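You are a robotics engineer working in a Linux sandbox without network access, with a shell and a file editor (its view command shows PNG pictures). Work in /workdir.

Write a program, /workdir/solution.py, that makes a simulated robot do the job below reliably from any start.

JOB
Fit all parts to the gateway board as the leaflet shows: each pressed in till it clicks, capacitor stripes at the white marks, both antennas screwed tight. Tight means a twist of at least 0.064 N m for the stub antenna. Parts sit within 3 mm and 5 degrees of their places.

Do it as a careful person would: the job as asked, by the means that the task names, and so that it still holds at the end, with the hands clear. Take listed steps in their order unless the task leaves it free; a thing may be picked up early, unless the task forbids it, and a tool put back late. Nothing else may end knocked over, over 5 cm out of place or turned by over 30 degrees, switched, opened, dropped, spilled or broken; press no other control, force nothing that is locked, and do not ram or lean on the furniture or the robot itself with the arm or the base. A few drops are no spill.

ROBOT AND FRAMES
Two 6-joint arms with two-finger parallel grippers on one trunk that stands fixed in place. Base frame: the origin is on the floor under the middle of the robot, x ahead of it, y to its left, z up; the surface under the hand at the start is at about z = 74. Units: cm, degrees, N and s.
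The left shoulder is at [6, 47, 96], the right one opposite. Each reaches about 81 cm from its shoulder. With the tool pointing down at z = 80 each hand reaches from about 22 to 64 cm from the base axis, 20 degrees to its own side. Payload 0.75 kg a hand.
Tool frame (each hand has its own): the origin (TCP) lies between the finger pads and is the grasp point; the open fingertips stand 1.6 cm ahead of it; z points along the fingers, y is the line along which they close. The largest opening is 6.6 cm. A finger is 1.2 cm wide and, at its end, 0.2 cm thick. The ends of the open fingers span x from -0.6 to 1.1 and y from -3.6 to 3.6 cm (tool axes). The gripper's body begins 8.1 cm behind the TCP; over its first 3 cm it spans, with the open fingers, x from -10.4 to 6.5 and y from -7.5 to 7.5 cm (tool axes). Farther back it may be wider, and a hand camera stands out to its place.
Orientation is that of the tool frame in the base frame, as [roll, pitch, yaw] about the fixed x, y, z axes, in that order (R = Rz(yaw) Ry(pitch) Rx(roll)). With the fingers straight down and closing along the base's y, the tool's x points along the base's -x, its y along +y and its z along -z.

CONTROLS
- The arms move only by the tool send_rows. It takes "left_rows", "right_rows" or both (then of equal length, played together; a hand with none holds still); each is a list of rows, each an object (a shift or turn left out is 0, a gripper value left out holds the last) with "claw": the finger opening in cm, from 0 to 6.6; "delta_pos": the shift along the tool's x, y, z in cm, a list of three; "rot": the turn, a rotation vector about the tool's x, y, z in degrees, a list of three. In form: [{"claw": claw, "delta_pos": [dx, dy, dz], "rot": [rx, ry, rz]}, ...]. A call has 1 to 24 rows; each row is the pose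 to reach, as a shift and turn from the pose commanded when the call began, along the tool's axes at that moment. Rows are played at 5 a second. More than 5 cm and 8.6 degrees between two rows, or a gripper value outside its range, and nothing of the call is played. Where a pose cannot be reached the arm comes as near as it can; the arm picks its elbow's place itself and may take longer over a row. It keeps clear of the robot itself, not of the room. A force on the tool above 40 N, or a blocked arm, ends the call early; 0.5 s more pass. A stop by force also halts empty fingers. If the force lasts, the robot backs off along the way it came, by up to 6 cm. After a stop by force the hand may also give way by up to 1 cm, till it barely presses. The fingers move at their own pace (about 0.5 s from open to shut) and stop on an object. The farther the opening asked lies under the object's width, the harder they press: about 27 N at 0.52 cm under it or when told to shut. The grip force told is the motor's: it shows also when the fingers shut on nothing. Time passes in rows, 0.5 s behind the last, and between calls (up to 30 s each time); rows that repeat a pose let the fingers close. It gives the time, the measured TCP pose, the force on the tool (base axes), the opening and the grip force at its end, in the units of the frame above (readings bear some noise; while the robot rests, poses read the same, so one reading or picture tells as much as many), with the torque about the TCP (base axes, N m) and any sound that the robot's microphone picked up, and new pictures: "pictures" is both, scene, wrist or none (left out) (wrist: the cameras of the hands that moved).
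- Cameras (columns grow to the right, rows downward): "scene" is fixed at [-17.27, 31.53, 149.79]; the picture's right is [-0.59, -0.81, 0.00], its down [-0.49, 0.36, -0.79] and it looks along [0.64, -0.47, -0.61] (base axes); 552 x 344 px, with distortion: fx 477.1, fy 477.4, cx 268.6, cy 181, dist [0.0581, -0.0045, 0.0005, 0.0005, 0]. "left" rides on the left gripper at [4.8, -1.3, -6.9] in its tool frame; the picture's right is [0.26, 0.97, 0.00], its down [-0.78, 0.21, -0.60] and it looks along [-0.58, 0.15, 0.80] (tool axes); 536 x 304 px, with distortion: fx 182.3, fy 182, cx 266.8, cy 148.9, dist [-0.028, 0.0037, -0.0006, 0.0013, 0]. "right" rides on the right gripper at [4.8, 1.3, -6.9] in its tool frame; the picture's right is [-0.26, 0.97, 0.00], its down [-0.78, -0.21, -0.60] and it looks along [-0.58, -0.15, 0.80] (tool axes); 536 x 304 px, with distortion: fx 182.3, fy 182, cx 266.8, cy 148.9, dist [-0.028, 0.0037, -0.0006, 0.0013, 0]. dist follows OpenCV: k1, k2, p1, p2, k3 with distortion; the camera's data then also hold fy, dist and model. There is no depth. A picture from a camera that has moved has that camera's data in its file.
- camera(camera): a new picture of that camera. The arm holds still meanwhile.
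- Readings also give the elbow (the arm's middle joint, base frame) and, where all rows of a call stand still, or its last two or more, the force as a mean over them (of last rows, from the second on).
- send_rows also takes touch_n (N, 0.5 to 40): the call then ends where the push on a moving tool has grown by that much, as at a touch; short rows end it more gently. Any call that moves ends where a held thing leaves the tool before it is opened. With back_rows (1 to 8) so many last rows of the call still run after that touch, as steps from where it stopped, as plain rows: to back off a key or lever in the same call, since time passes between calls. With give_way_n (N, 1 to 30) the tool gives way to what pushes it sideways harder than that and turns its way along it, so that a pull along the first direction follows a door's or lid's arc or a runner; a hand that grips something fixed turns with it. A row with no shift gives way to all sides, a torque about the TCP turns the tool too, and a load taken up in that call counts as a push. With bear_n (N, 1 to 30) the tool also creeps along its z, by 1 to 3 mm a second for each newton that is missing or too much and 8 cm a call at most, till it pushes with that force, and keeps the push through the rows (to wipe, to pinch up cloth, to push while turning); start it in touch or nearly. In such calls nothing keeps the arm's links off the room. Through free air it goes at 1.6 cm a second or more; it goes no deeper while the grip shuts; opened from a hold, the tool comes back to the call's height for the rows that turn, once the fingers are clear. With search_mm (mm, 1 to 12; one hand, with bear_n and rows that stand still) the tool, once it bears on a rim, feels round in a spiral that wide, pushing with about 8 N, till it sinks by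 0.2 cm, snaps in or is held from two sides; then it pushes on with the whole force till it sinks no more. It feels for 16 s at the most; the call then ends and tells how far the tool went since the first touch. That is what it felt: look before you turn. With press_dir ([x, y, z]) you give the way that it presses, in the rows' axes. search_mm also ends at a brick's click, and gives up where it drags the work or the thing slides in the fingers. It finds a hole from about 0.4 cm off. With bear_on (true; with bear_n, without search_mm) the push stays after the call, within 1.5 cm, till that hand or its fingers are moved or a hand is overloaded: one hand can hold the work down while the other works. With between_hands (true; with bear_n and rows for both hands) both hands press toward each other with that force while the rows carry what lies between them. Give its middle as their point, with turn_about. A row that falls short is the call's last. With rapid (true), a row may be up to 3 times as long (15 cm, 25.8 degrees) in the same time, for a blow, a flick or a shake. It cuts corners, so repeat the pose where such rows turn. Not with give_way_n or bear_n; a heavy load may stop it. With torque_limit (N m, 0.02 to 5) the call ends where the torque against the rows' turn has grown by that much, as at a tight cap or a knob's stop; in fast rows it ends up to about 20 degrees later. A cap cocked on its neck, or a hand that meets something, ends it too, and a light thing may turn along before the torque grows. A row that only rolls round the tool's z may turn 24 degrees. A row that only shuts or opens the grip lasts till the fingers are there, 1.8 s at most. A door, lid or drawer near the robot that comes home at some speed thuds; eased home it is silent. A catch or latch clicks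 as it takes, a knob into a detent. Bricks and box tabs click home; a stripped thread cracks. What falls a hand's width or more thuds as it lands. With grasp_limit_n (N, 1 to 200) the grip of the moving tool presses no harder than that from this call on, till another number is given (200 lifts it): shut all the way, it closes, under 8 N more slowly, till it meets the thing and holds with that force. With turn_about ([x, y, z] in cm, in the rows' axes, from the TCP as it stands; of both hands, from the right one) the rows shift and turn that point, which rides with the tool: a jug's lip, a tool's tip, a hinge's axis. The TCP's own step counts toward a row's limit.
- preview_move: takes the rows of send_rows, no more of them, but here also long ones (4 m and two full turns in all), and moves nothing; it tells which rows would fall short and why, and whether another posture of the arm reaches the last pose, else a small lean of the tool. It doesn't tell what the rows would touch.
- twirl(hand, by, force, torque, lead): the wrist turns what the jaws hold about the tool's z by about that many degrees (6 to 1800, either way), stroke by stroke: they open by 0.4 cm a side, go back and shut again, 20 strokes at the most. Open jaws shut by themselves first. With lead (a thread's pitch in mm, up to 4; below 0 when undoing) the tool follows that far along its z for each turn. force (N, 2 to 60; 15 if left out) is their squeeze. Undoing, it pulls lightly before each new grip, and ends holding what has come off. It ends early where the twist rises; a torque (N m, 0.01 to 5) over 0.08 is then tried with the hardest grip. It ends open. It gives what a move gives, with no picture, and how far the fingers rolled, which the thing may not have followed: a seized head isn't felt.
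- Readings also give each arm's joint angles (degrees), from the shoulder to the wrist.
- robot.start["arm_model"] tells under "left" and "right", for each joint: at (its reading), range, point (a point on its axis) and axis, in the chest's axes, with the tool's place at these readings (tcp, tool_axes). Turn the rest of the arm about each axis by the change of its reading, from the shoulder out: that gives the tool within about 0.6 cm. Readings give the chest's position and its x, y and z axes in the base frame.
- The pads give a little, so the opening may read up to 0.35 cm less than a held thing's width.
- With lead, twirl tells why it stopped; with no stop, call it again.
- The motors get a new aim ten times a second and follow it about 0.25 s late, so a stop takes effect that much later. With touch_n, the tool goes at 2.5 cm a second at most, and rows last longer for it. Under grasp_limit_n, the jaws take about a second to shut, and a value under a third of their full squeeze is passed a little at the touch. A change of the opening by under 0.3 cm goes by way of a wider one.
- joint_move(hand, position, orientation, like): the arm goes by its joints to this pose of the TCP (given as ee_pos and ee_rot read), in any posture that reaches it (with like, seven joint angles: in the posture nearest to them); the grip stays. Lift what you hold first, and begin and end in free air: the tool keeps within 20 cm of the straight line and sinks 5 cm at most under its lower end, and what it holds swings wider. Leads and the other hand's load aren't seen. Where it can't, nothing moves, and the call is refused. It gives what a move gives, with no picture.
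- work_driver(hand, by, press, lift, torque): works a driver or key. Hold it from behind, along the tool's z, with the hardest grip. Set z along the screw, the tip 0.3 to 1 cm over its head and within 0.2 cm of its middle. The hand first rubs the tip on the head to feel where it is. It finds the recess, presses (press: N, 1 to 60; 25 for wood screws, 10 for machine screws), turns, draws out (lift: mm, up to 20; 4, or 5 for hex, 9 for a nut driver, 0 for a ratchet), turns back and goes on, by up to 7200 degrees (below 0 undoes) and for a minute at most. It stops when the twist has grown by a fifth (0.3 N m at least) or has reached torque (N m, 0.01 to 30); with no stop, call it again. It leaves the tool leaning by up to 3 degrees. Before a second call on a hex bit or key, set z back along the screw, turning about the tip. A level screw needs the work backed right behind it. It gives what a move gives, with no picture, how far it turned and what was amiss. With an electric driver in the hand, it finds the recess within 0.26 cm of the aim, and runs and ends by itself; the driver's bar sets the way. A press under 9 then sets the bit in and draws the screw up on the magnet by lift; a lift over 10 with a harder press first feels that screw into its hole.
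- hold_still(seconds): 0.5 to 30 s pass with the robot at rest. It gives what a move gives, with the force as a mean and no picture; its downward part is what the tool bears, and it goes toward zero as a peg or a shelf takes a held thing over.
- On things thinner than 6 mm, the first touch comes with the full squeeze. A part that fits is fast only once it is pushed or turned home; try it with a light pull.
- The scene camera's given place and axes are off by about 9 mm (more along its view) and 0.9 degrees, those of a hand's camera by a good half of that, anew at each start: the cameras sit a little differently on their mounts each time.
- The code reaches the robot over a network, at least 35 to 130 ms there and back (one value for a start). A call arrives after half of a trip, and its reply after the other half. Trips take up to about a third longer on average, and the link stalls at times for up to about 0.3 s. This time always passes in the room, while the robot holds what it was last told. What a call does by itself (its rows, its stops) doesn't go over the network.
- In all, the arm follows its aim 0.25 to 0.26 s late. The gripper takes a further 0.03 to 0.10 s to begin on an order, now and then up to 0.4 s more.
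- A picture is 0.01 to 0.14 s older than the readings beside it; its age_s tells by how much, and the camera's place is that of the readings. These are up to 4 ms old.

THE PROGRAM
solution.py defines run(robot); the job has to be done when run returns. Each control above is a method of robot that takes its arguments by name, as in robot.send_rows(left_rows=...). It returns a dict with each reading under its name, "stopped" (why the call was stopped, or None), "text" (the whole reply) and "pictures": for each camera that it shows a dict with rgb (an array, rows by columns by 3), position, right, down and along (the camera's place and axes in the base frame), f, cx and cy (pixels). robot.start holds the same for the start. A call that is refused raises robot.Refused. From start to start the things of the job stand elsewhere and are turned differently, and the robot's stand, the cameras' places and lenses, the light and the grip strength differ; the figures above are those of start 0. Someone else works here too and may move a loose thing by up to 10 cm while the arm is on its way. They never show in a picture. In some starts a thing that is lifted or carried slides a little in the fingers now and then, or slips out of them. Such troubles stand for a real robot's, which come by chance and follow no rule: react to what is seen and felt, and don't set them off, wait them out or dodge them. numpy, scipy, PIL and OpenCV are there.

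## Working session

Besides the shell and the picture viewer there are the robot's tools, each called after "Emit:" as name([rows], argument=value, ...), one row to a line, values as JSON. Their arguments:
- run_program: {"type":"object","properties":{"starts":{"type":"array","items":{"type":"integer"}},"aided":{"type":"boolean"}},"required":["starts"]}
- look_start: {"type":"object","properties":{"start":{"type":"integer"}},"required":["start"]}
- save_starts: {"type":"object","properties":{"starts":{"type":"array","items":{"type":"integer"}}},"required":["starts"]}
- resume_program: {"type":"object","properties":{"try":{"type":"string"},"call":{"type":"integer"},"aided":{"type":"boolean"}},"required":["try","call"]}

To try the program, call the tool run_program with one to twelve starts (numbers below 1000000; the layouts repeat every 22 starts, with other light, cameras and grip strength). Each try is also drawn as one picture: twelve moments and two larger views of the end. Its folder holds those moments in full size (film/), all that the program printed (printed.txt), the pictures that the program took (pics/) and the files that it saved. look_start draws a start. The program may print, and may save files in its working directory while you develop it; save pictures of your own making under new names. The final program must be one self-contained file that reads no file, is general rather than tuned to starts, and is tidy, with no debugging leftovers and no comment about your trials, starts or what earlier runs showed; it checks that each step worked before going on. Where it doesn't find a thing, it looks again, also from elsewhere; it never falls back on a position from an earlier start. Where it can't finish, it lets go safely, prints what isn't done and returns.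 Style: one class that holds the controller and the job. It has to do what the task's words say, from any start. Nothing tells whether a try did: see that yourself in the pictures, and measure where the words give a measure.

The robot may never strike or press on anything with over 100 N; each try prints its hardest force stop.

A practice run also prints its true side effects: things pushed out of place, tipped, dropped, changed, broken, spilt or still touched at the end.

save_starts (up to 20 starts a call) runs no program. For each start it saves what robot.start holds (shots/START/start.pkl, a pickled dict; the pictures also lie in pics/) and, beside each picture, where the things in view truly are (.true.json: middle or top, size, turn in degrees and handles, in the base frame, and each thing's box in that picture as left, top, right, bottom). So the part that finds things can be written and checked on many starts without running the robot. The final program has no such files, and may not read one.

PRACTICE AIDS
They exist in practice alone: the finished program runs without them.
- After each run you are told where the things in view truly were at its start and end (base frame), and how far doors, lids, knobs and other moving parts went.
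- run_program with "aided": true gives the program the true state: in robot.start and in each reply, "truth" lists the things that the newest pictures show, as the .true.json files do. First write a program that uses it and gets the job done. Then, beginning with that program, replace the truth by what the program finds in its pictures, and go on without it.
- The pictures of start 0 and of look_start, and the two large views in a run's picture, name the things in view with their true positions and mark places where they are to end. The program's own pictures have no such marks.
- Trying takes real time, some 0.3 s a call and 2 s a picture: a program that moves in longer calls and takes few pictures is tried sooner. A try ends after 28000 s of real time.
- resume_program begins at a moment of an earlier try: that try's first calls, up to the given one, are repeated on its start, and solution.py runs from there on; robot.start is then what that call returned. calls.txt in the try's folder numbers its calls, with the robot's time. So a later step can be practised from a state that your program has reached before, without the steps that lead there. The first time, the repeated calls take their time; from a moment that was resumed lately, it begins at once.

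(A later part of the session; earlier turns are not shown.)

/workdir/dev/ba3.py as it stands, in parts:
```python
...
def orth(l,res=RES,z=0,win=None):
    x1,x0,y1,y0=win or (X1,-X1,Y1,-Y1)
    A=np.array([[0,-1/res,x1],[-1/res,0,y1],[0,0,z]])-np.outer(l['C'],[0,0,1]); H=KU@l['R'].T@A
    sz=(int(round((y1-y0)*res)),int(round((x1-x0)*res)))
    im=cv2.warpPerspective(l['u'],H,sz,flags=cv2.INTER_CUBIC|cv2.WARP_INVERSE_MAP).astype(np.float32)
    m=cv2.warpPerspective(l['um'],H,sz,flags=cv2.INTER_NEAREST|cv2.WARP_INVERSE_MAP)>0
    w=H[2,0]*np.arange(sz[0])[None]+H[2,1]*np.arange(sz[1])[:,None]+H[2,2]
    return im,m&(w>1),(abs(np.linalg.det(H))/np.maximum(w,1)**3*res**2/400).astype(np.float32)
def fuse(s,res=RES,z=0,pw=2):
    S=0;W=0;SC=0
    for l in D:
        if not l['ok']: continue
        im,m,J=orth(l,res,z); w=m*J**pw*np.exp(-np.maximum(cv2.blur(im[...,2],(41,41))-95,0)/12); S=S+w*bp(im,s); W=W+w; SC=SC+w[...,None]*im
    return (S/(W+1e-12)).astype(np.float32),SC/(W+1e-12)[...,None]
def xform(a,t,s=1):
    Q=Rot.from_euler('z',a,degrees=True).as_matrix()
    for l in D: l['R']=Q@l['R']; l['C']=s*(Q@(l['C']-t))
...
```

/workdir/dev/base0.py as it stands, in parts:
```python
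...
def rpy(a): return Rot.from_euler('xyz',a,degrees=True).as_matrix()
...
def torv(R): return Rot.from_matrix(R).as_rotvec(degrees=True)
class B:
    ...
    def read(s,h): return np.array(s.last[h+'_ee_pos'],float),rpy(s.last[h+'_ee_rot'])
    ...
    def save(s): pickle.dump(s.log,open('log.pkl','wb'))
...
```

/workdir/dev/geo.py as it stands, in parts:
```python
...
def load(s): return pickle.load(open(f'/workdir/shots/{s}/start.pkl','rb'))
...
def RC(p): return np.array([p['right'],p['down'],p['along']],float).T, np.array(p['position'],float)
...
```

Emit:
run_program(starts=[8,6,12])

```text
start 8: the program ran to its end; ended at 105 s after 95 calls; force stops 0; side effects: none; picture: runs/005_start8/film.png
truly, at the start (base frame, cm): medium shield can middle [29.1, -24.8, 74.6], turned -45.0 degrees; small shield can middle [49.5, -57.8, 75.1], turned 164.0 degrees; long shield can middle [30.1, -8.8, 74.6], turned -95.0 degrees; heat sink middle [56.0, -48.2, 75.5], turned -98.0 degrees; heat sink middle [53.3, -7.2, 75.5], turned -149.0 degrees; blade fuse middle [27.0, -43.9, 74.2], turned -7.0 degrees; blade fuse middle [62.7, -31.5, 74.2], turned -125.0 degrees; three-way terminal plug middle [40.5, -69.2, 75.7], turned -20.0 degrees; four-way terminal plug middle [36.1, 9.9, 75.2], turned -158.0 degrees; five-way terminal plug middle [65.0, -46.2, 75.2], turned 98.0 degrees; plug-in relay middle [53.5, 14.7, 76.2], turned 48.0 degrees; plug-in relay middle [69.2, -68.4, 75.7], turned 178.0 degrees; plug-in relay middle [63.9, -15.3, 75.7], turned 67.0 degrees; capacitor middle [65.3, -56.3, 75.1], turned -126.0 degrees; capacitor middle [50.5, -48.9, 76.2], turned -75.0 degrees; radio card middle [64.5, -68.5, 74.6], turned -100.0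 degrees
truly, at the end (base frame, cm): medium shield can middle [29.1, -24.8, 74.6], turned -45.0 degrees; small shield can middle [49.5, -57.8, 75.1], turned 164.0 degrees; long shield can middle [30.1, -8.8, 74.6], turned -95.0 degrees; heat sink middle [56.0, -48.2, 75.5], turned -98.0 degrees; heat sink middle [53.3, -7.2, 75.5], turned -149.0 degrees; blade fuse middle [27.0, -43.9, 74.2], turned -7.0 degrees; blade fuse middle [62.7, -31.5, 74.2], turned -125.0 degrees; three-way terminal plug middle [40.5, -69.2, 75.7], turned -20.0 degrees; four-way terminal plug middle [36.1, 9.9, 75.2], turned -158.0 degrees; five-way terminal plug middle [65.0, -46.2, 75.2], turned 98.0 degrees; plug-in relay middle [53.5, 14.7, 76.2], turned 48.0 degrees; plug-in relay middle [69.2, -68.4, 75.7], turned 178.0 degrees; plug-in relay middle [63.9, -15.3, 75.7], turned 67.0 degrees; capacitor middle [65.3, -56.3, 75.1], turned -126.0 degrees; capacitor middle [50.5, -48.9, 76.2], turned -75.0 degrees; radio card middle [64.5, -68.5, 74.6], turned -100.0 degrees

start 6: the program ran to its end; ended at 110 s after 95 calls; force stops 0; side effects: none; picture: runs/005_start6/film.png
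truly, at the start (base frame, cm): medium shield can middle [47.3, -1.1, 75.1], turned 84.0 degrees; small shield can middle [64.7, -34.9, 74.6], turned -103.0 degrees; long shield can middle [62.6, -27.0, 74.6], turned 171.0 degrees; heat sink middle [51.5, -58.6, 75.5], turned -20.0 degrees; heat sink middle [31.6, 5.0, 75.0], turned -167.0 degrees; blade fuse middle [62.1, -42.4, 74.2], turned 3.0 degrees; blade fuse middle [52.6, -12.3, 74.5], turned 90.0 degrees; three-way terminal plug middle [46.1, -56.9, 75.7], turned 15.0 degrees; four-way terminal plug middle [61.9, -11.8, 75.2], turned -142.0 degrees; five-way terminal plug middle [40.6, -69.6, 75.7], turned -145.0 degrees; plug-in relay middle [45.0, 4.9, 76.2], turned 30.0 degrees; plug-in relay middle [26.6, -48.2, 75.7], turned -86.0 degrees; plug-in relay middle [34.6, -2.3, 75.7], turned 160.0 degrees; capacitor middle [68.9, -54.3, 75.1], turned 104.0 degrees; capacitor middle [61.0, -47.5, 75.1], turned 13.0 degrees; radio card middle [29.9, -36.5, 74.6], turned 16.0 degrees
truly, at the end (base frame, cm): medium shield can middle [47.3, -1.1, 75.1], turned 84.0 degrees; small shield can middle [64.7, -34.9, 74.6], turned -103.0 degrees; long shield can middle [62.6, -27.0, 74.6], turned 171.0 degrees; heat sink middle [51.5, -58.6, 75.5], turned -20.0 degrees; heat sink middle [31.6, 5.0, 75.0], turned -167.0 degrees; blade fuse middle [62.1, -42.4, 74.2], turned 3.0 degrees; blade fuse middle [52.6, -12.3, 74.5], turned 90.0 degrees; three-way terminal plug middle [46.1, -56.9, 75.7], turned 15.0 degrees; four-way terminal plug middle [61.9, -11.8, 75.2], turned -142.0 degrees; five-way terminal plug middle [40.6, -69.6, 75.7], turned -145.0 degrees; plug-in relay middle [45.0, 4.9, 76.2], turned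 30.0 degrees; plug-in relay middle [26.6, -48.2, 75.7], turned -86.0 degrees; plug-in relay middle [34.6, -2.3, 75.7], turned 160.0 degrees; capacitor middle [68.9, -54.3, 75.1], turned 104.0 degrees; capacitor middle [61.0, -47.5, 75.1], turned 13.0 degrees; radio card middle [29.9, -36.5, 74.6], turned 16.0 degrees

start 12: the program ran to its end; ended at 111 s after 95 calls; force stops 0; side effects: none; picture: runs/005_start12/film.png
truly, at the start (base frame, cm): medium shield can middle [46.0, 19.6, 75.1], turned -47.0 degrees; small shield can middle [61.7, -29.3, 74.6], turned -33.0 degrees; long shield can middle [53.2, 15.1, 75.1], turned -46.0 degrees; heat sink middle [27.4, -21.4, 75.0], turned -155.0 degrees; heat sink middle [31.1, 7.6, 75.0], turned 180.0 degrees; blade fuse middle [45.8, -31.9, 74.7], turned 82.0 degrees; blade fuse middle [37.5, 8.8, 74.2], turned -35.0 degrees; three-way terminal plug middle [34.1, -16.9, 75.2], turned 20.0 degrees; four-way terminal plug middle [57.9, 23.1, 75.7], turned 174.0 degrees; five-way terminal plug middle [33.8, -28.4, 75.2], turned -136.0 degrees; plug-in relay middle [30.8, 27.3, 75.7], turned 178.0 degrees; plug-in relay middle [49.2, -39.2, 76.2], turned 50.0 degrees; plug-in relay middle [30.2, -10.8, 75.7], turned 63.0 degrees; capacitor middle [51.8, -35.8, 75.6], turned -82.0 degrees; capacitor middle [53.2, -29.8, 75.6], turned 0.0 degrees; radio card middle [54.6, -45.3, 75.1], turned -166.0 degrees
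truly, at the end (base frame, cm): medium shield can middle [46.0, 19.6, 75.1], turned -47.0 degrees; small shield can middle [61.7, -29.3, 74.6], turned -33.0 degrees; long shield can middle [53.2, 15.1, 75.1], turned -46.0 degrees; heat sink middle [27.4, -21.4, 75.0], turned -155.0 degrees; heat sink middle [31.1, 7.6, 75.0], turned 180.0 degrees; blade fuse middle [45.8, -31.9, 74.7], turned 82.0 degrees; blade fuse middle [37.5, 8.8, 74.2], turned -35.0 degrees; three-way terminal plug middle [34.1, -16.9, 75.2], turned 20.0 degrees; four-way terminal plug middle [57.9, 23.1, 75.7], turned 174.0 degrees; five-way terminal plug middle [33.8, -28.4, 75.2], turned -136.0 degrees; plug-in relay middle [30.8, 27.3, 75.7], turned 178.0 degrees; plug-in relay middle [49.2, -39.2, 76.2], turned 50.0 degrees; plug-in relay middle [30.2, -10.8, 75.7], turned 63.0 degrees; capacitor middle [51.8, -35.8, 75.6], turned -82.0 degrees; capacitor middle [53.2, -29.8, 75.6], turned 0.0 degrees; radio card middle [54.6, -45.3, 75.1], turned -166.0 degrees
```

```bash
cd /workdir; grep -v '^go\|^jm' runs/005_start8/log.txt | cut -c1-200; python3 - <<'E'
import pickle,cv2,numpy as np
L=pickle.load(open('runs/005_start8/log.pkl','rb'))
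print([l['tag'] for l in L])
ims=[L[i]['pic']['rgb'] for i in (0,3,6)]+[l['pic']['rgb'] for l in L if l['tag']=='g'][:6]
ims=[(255*(cv2.resize(i,None,fx=1.18,fy=1.18)/255.)**.6).astype(np.uint8) for i in ims]
cv2.imwrite('v/a.png',np.vstack([np.hstack(ims[i:i+3]) for i in range(0,9,3)])[...,::-1])
E
```

```text
['f', 'f', 'f', 'f', 'f', 'f', 'f', 'f', 'f', 'f', 'f', 'f', 'f', 'f', 's', 's', 's', 's', 's', 's', 's', 's', 's', 's', 's', 's', 's', 's', 's', 's', 's', 's', 's', 's', 's', 's', 's', 's', 's', 's', 's', 's', 's', 'g', 'g', 'g', 'g', 'g', 'g', 'g']
```

View /workdir/v/a.png

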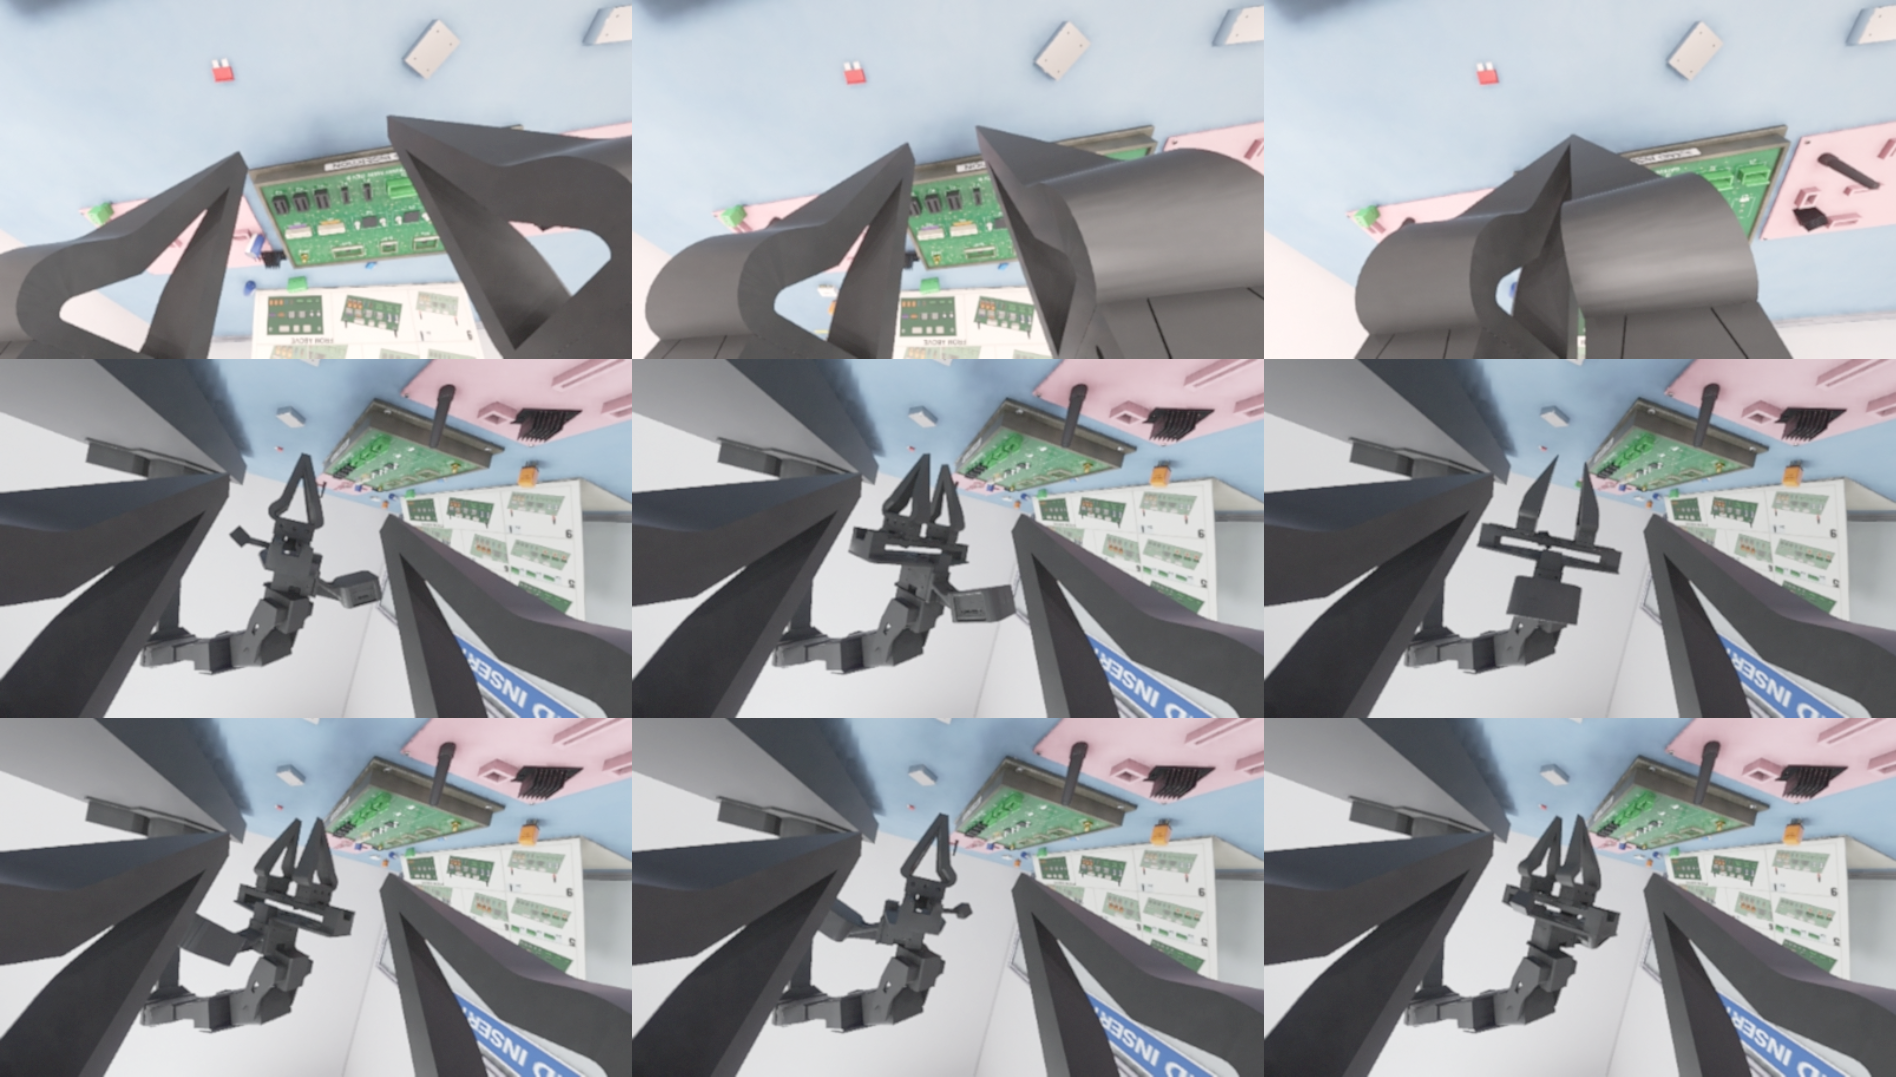

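```bash
cd /workdir/dev; cat > map3.py <<'E'
from ba3 import *
import ba3
D=ba3.D=pickle.load(open('D5.pkl','rb'))
xform(0,np.zeros(3),1.001); pickle.dump(D,open('D6.pkl','wb'))
T,col=fuse(1.2,res=50,pw=2); np.save('col.npy',col)
r=col[...,0].astype(np.float32); hp=r-cv2.GaussianBlur(r,(0,0),10)
# pairs: two blobs side by side
from scipy.ndimage import maximum_filter,center_of_mass
g=cv2.GaussianBlur(hp,(0,0),1.5); mx=(g==maximum_filter(g,5))&(g>35)
pts=[]
for v,u in zip(*np.nonzero(mx)):
    x,y=11-v/50,16.5-u/50
    if abs(x)>8.3 or abs(y)>13.8: continue
    pts.append((u,v))
print(len(pts))
rect=[]
def line(axis,c,a,b,w=7):
    im=r if axis==0 else r.T
    p=np.percentile(im[c-w:c+w+1,min(a,b):max(a,b)],60,axis=1); p=p-np.linspace(p[0],p[-1],len(p)); p=np.maximum(p-p.max()*.5,0); return c-w+(p*np.arange(len(p))).sum()/p.sum()
old=[(189,262,210,281),(432,630,177,334),(724,871,182,329),(974,1234,187,324),(1414,1487,210,281),(165,294,461,638),(340,468,461,638),(527,762,480,622),(803,1038,480,622),(1088,1283,495,606),(1322,1518,495,606),(172,319,789,901),(361,549,789,901),(588,812,789,901),(889,950,774,897),(1021,1083,774,897),(1144,1246,767,904),(1277,1379,767,904),(1409,1512,767,904)]
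for u0,u1,v0,v1 in old:
    U=lambda u:int(round(825+(u-838)*.971)); V=lambda v:int(round(550+(v-550.8)*.971))
    u0,u1,v0,v1=U(u0),U(u1),V(v0),V(v1)
    a=[11-line(0,v,u0+5,u1-5,4)/50 for v in(v1,v0)]+[16.5-line(1,u,v0+5,v1-5,4)/50 for u in(u1,u0)]; rect.append(a); print(np.round(a,2),np.round([(a[0]+a[1])/2,(a[2]+a[3])/2,a[1]-a[0],a[3]-a[2]],2))
pickle.dump(rect,open('rect.pkl','wb'))
# station
S={}
for run in('003_start1','003_start6','003_start8'):
    S_=0;W=0
    for l in D:
        if l['ok'] and l['run']==run:
            im,m,J=orth(l,18,-2.3,(13,-13,48,-48)); w=m*J**1.5; W=W+w; S_=S_+w[...,None]*im
    S[run]=(S_/(W+1e-12)[...,None]).clip(0,255).astype(np.uint8)
cv2.imwrite('../v/a.png',np.vstack(list(S.values()))[...,::-1])
E
time python3 map3.py
```

```text
862
[ 5.26  6.63 11.2  12.59] [ 5.94 11.9   1.38  1.39]
[4.23 7.24 4.05 7.87] [5.73 5.96 3.02 3.82]
[ 4.32  7.13 -0.62  2.21] [5.73 0.79 2.82 2.84]
[ 4.41  7.04 -7.67 -2.64] [ 5.73 -5.15  2.63  5.04]
[  5.23   6.61 -12.59 -11.19] [  5.92 -11.89   1.38   1.4 ]
[-1.72  1.74 10.57 13.06] [ 0.01 11.82  3.46  2.49]
[-1.72  1.74  7.19  9.69] [0.01 8.44 3.46 2.49]
[-1.37  1.38  1.49  6.05] [0.   3.77 2.75 4.56]
[-1.38  1.37 -3.87  0.69] [-0.   -1.59  2.75  4.56]
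[-1.09  1.07 -8.62 -4.85] [-0.01 -6.74  2.16  3.77]
[ -1.09   1.07 -13.19  -9.4 ] [ -0.01 -11.3    2.16   3.79]
[-6.8  -4.62 10.1  12.95] [-5.71 11.52  2.17  2.85]
[-6.8  -4.62  5.65  9.26] [-5.71  7.45  2.18  3.62]
[-6.8  -4.62  0.51  4.86] [-5.71  2.69  2.17  4.35]
[-6.7  -4.34 -2.18 -0.99] [-5.52 -1.59  2.36  1.19]
[-6.7  -4.35 -4.74 -3.57] [-5.52 -4.15  2.35  1.17]
[-6.85 -4.2  -7.94 -5.94] [-5.52 -6.94  2.65  1.99]
[ -6.85  -4.2  -10.5   -8.52] [-5.53 -9.51  2.65  1.98]
[ -6.85  -4.2  -13.08 -11.09] [ -5.52 -12.08   2.66   1.99]
real	0m30.685s
user	0m33.986s
sys	0m4.066s
```

View /workdir/v/a.png

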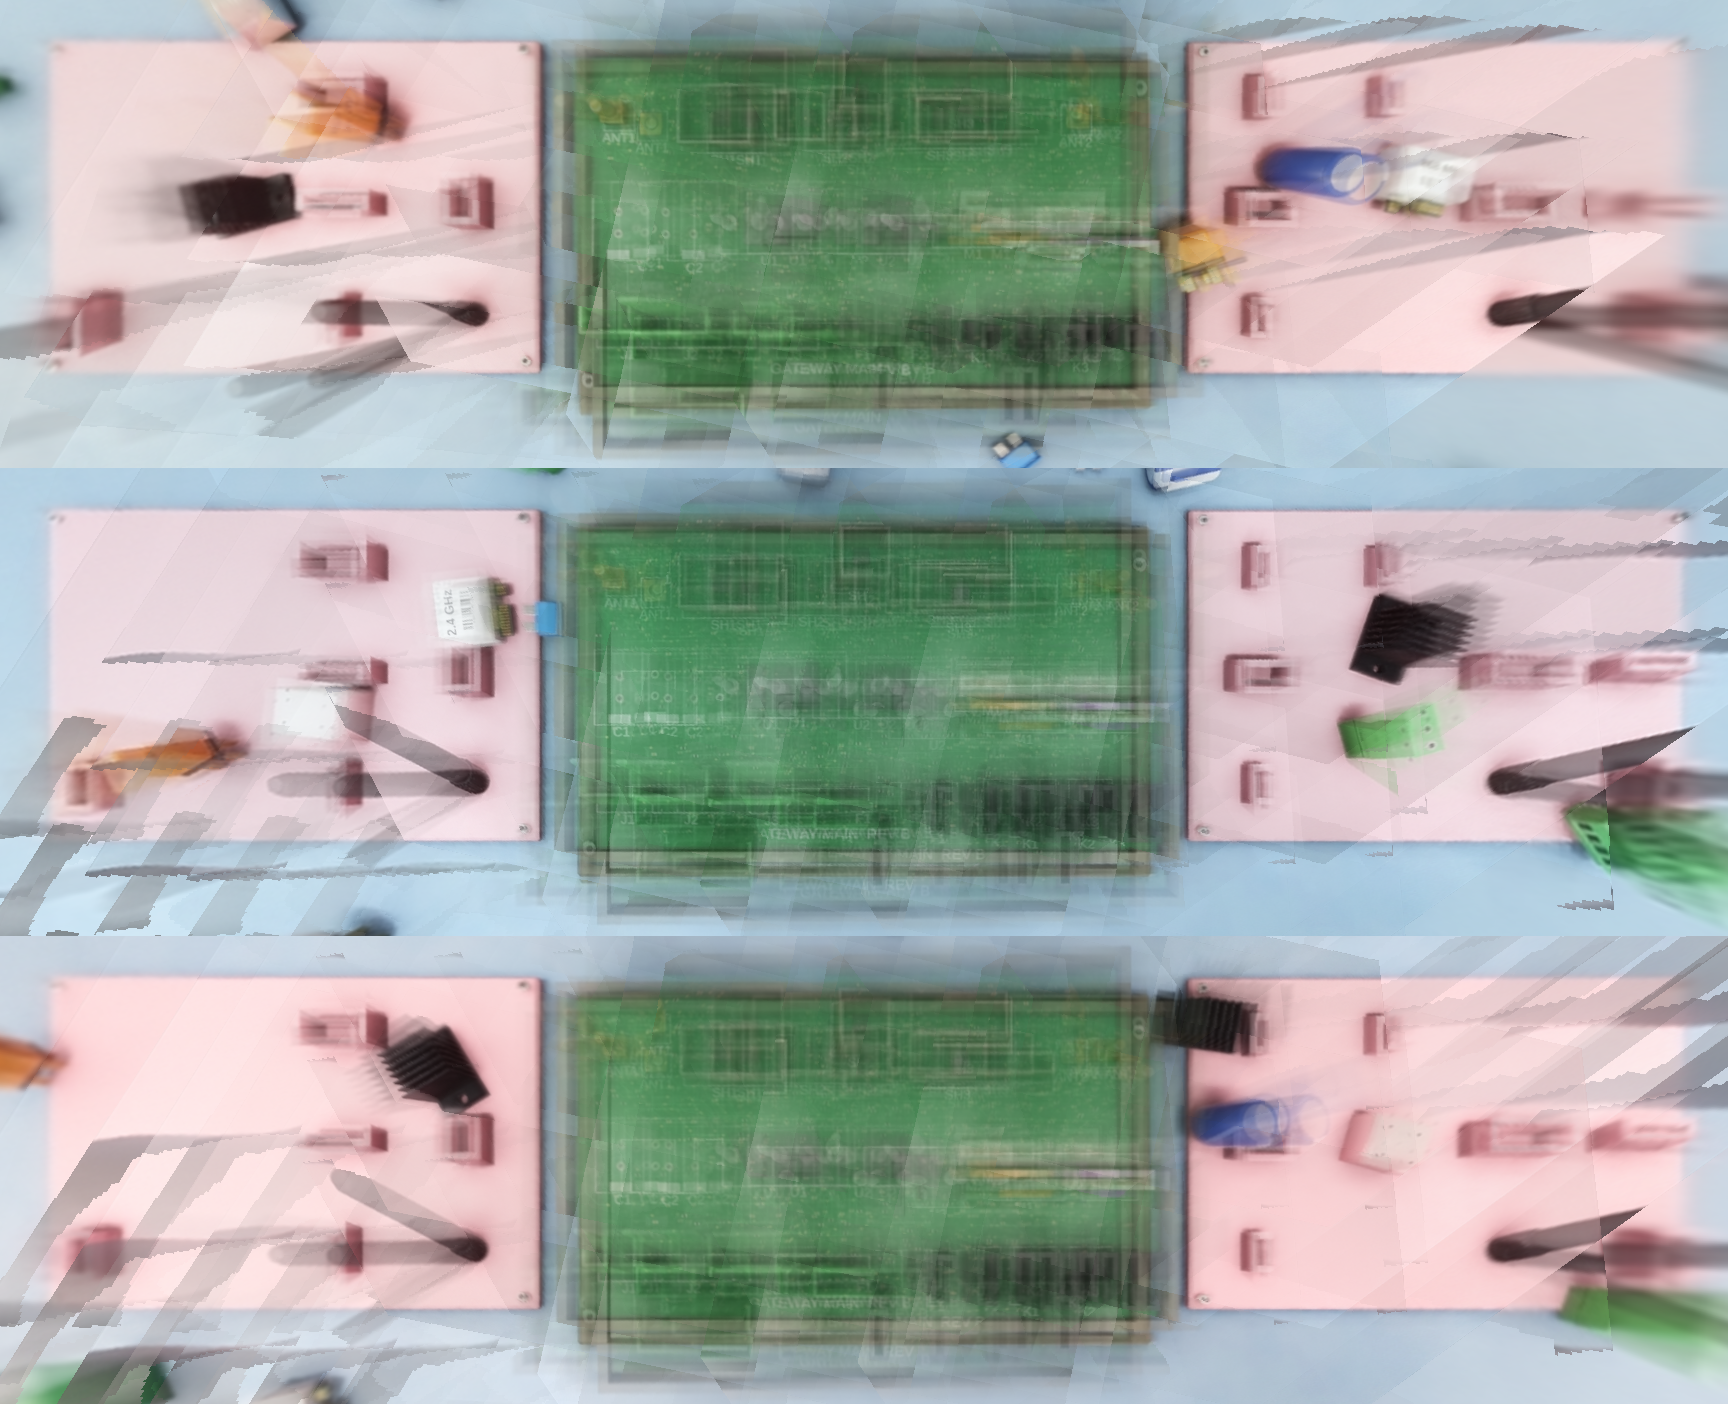

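```bash
cd /workdir/dev; python3 - <<'E'
exec(open('base0.py').read())
from geo import RC
from scipy.optimize import least_squares
np.set_printoptions(precision=4)
for s in (8,6,12):
  L=pickle.load(open(f'../runs/005_start{s}/log.pkl','rb'))
  for h in('left','right'):
    A=[];b=[];M=[]
    for l in L:
        if l['cam']!=h: continue
        R,C=RC(l['pic']); p,Rt=np.array(l['read'][h+'_ee_pos']),rpy(l['read'][h+'_ee_rot']); A.append(np.c_[Rt,np.eye(3)]); b.append(C-p); M.append(Rt.T@R)
    x,*_=np.linalg.lstsq(np.vstack(A),np.concatenate(b),rcond=None); print(s,h,x,(np.vstack(A)@x-np.concatenate(b)).std(),Rot.from_matrix(M).mean().as_rotvec(degrees=True))
import geo
for s in (0,7,9,13):
    d=geo.load(s)
    for h in('left','right'):
        R,C=RC(d['pictures'][h]); p,Rt=np.array(d[h+'_ee_pos']),rpy(d[h+'_ee_rot']); print(s,h,Rt.T@(C-p),torv(Rt.T@R),[d['pictures'][h][k] for k in('f','fy','cx','cy')])
L=pickle.load(open(f'../runs/005_start8/log.pkl','rb'))
ims=[]
for i in (0,2,4):
    im=L[i]['pic']['rgb'][80:304,150:410]; im=cv2.resize((255*(im/255.)**.5).astype(np.uint8),None,fx=2.45,fy=2.45,interpolation=cv2.INTER_CUBIC); ims.append(im)
cv2.imwrite('../v/a.png',np.hstack(ims)[...,::-1])
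E
```

```text
Traceback (most recent call last):
  File "<stdin>", line 11, in <module>
KeyError: 'left_ee_pos'
```

View /workdir/v/a.png

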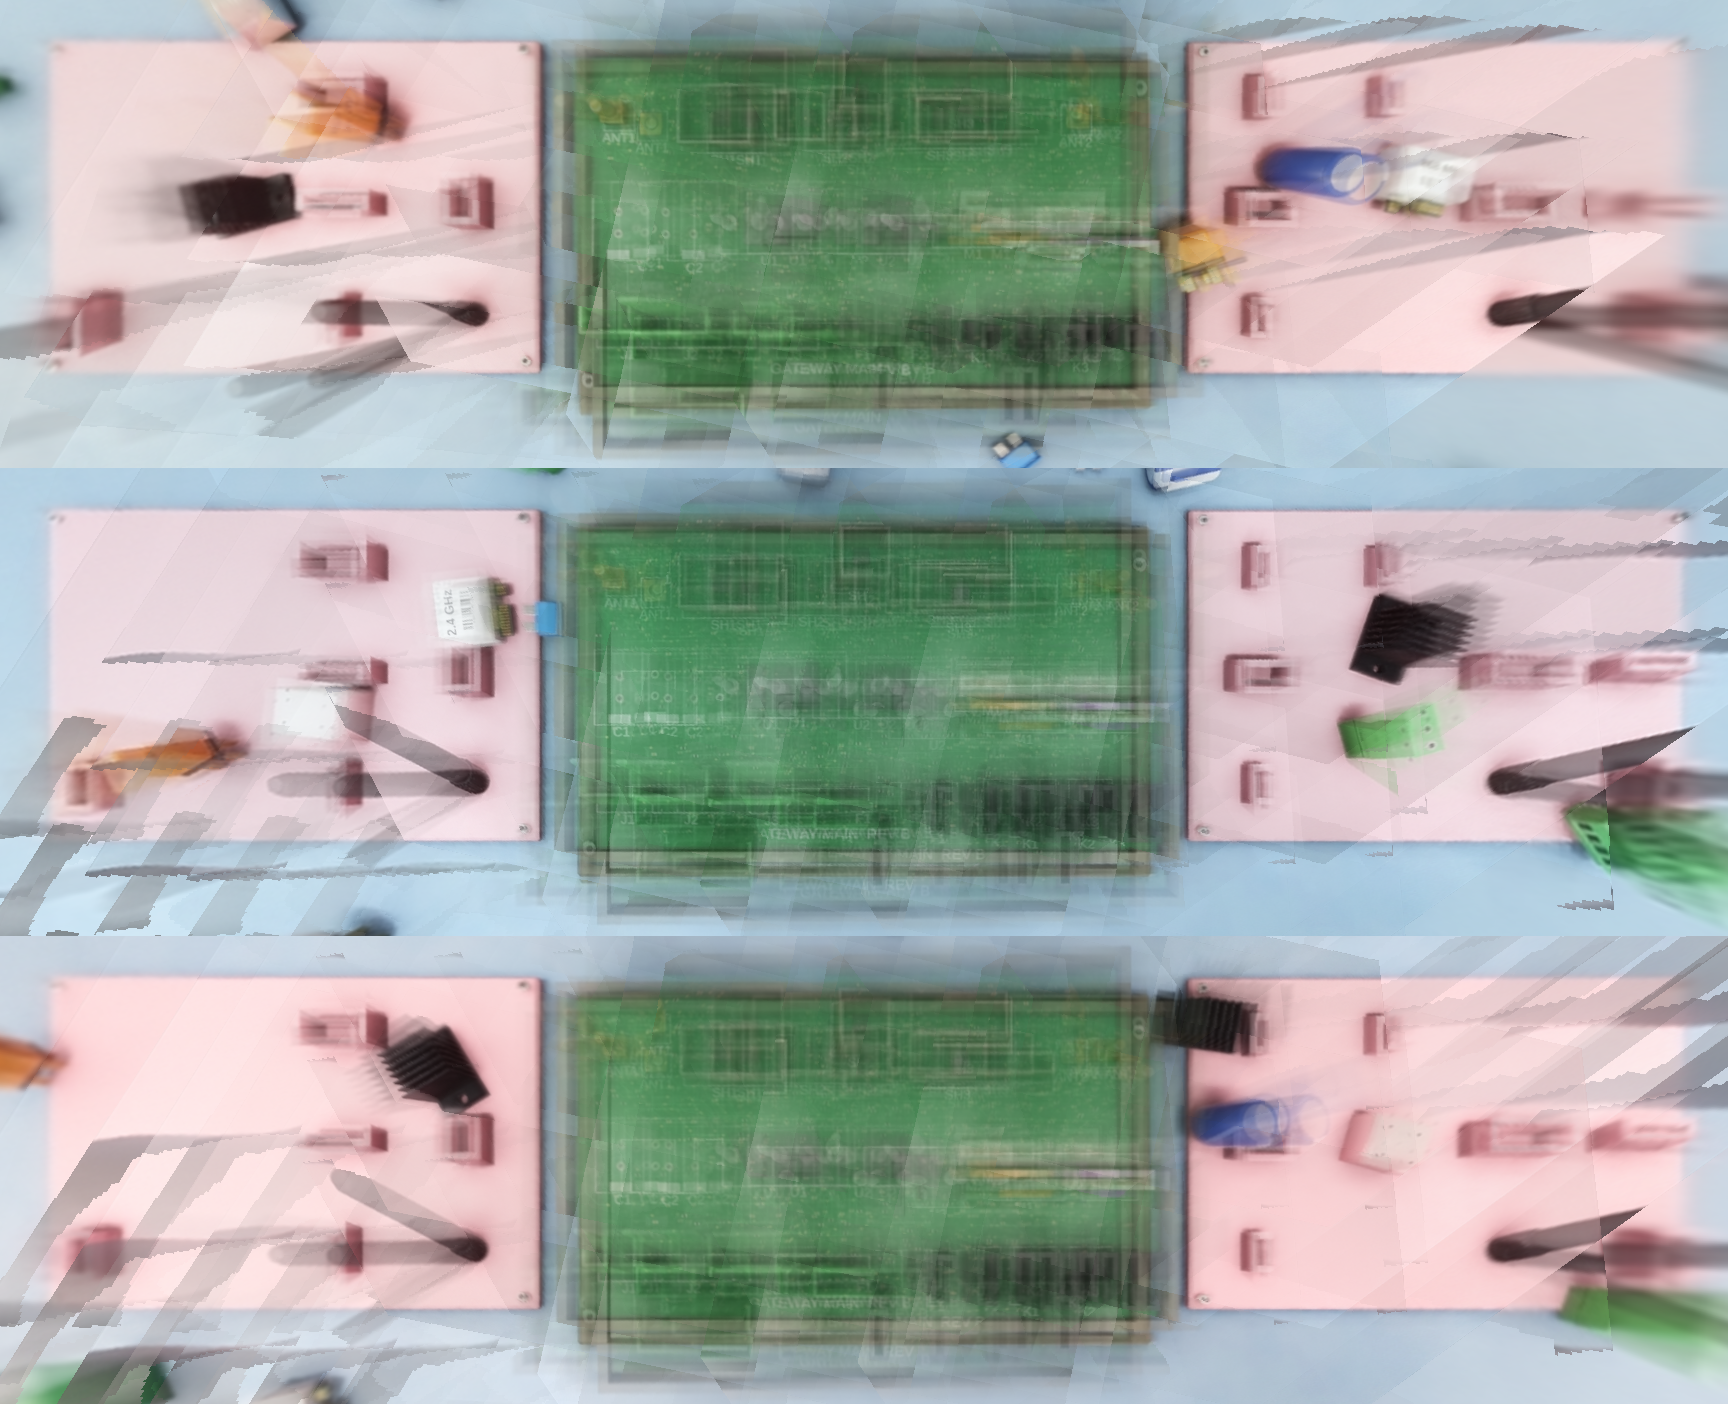

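```bash
cd /workdir; ls; ls dev runs shots | head -120
```

```text
dev
mont.py
pics
runs
shots
solution.py
start0
up.py
v
dev:
D.pkl
D2.pkl
D3.pkl
D4.pkl
D5.pkl
D6.pkl
ba1.py
ba2.py
ba3.py
base0.py
cal.pkl
cal1.py
cal2.py
col.npy
crops.py
e1.py
e2.py
e3.py
e4.py
geo.py
log.txt
map1.py
map2.py
map3.py
rect.pkl

runs:
002_start1
003_start1
003_start6
003_start8
004_start1
004_start4
004_start6
004_start8
005_start12
005_start6
005_start8

shots:
0
1
10
11
12
13
14
15
16
17
18
19
2
3
4
5
6
7
8
9
```

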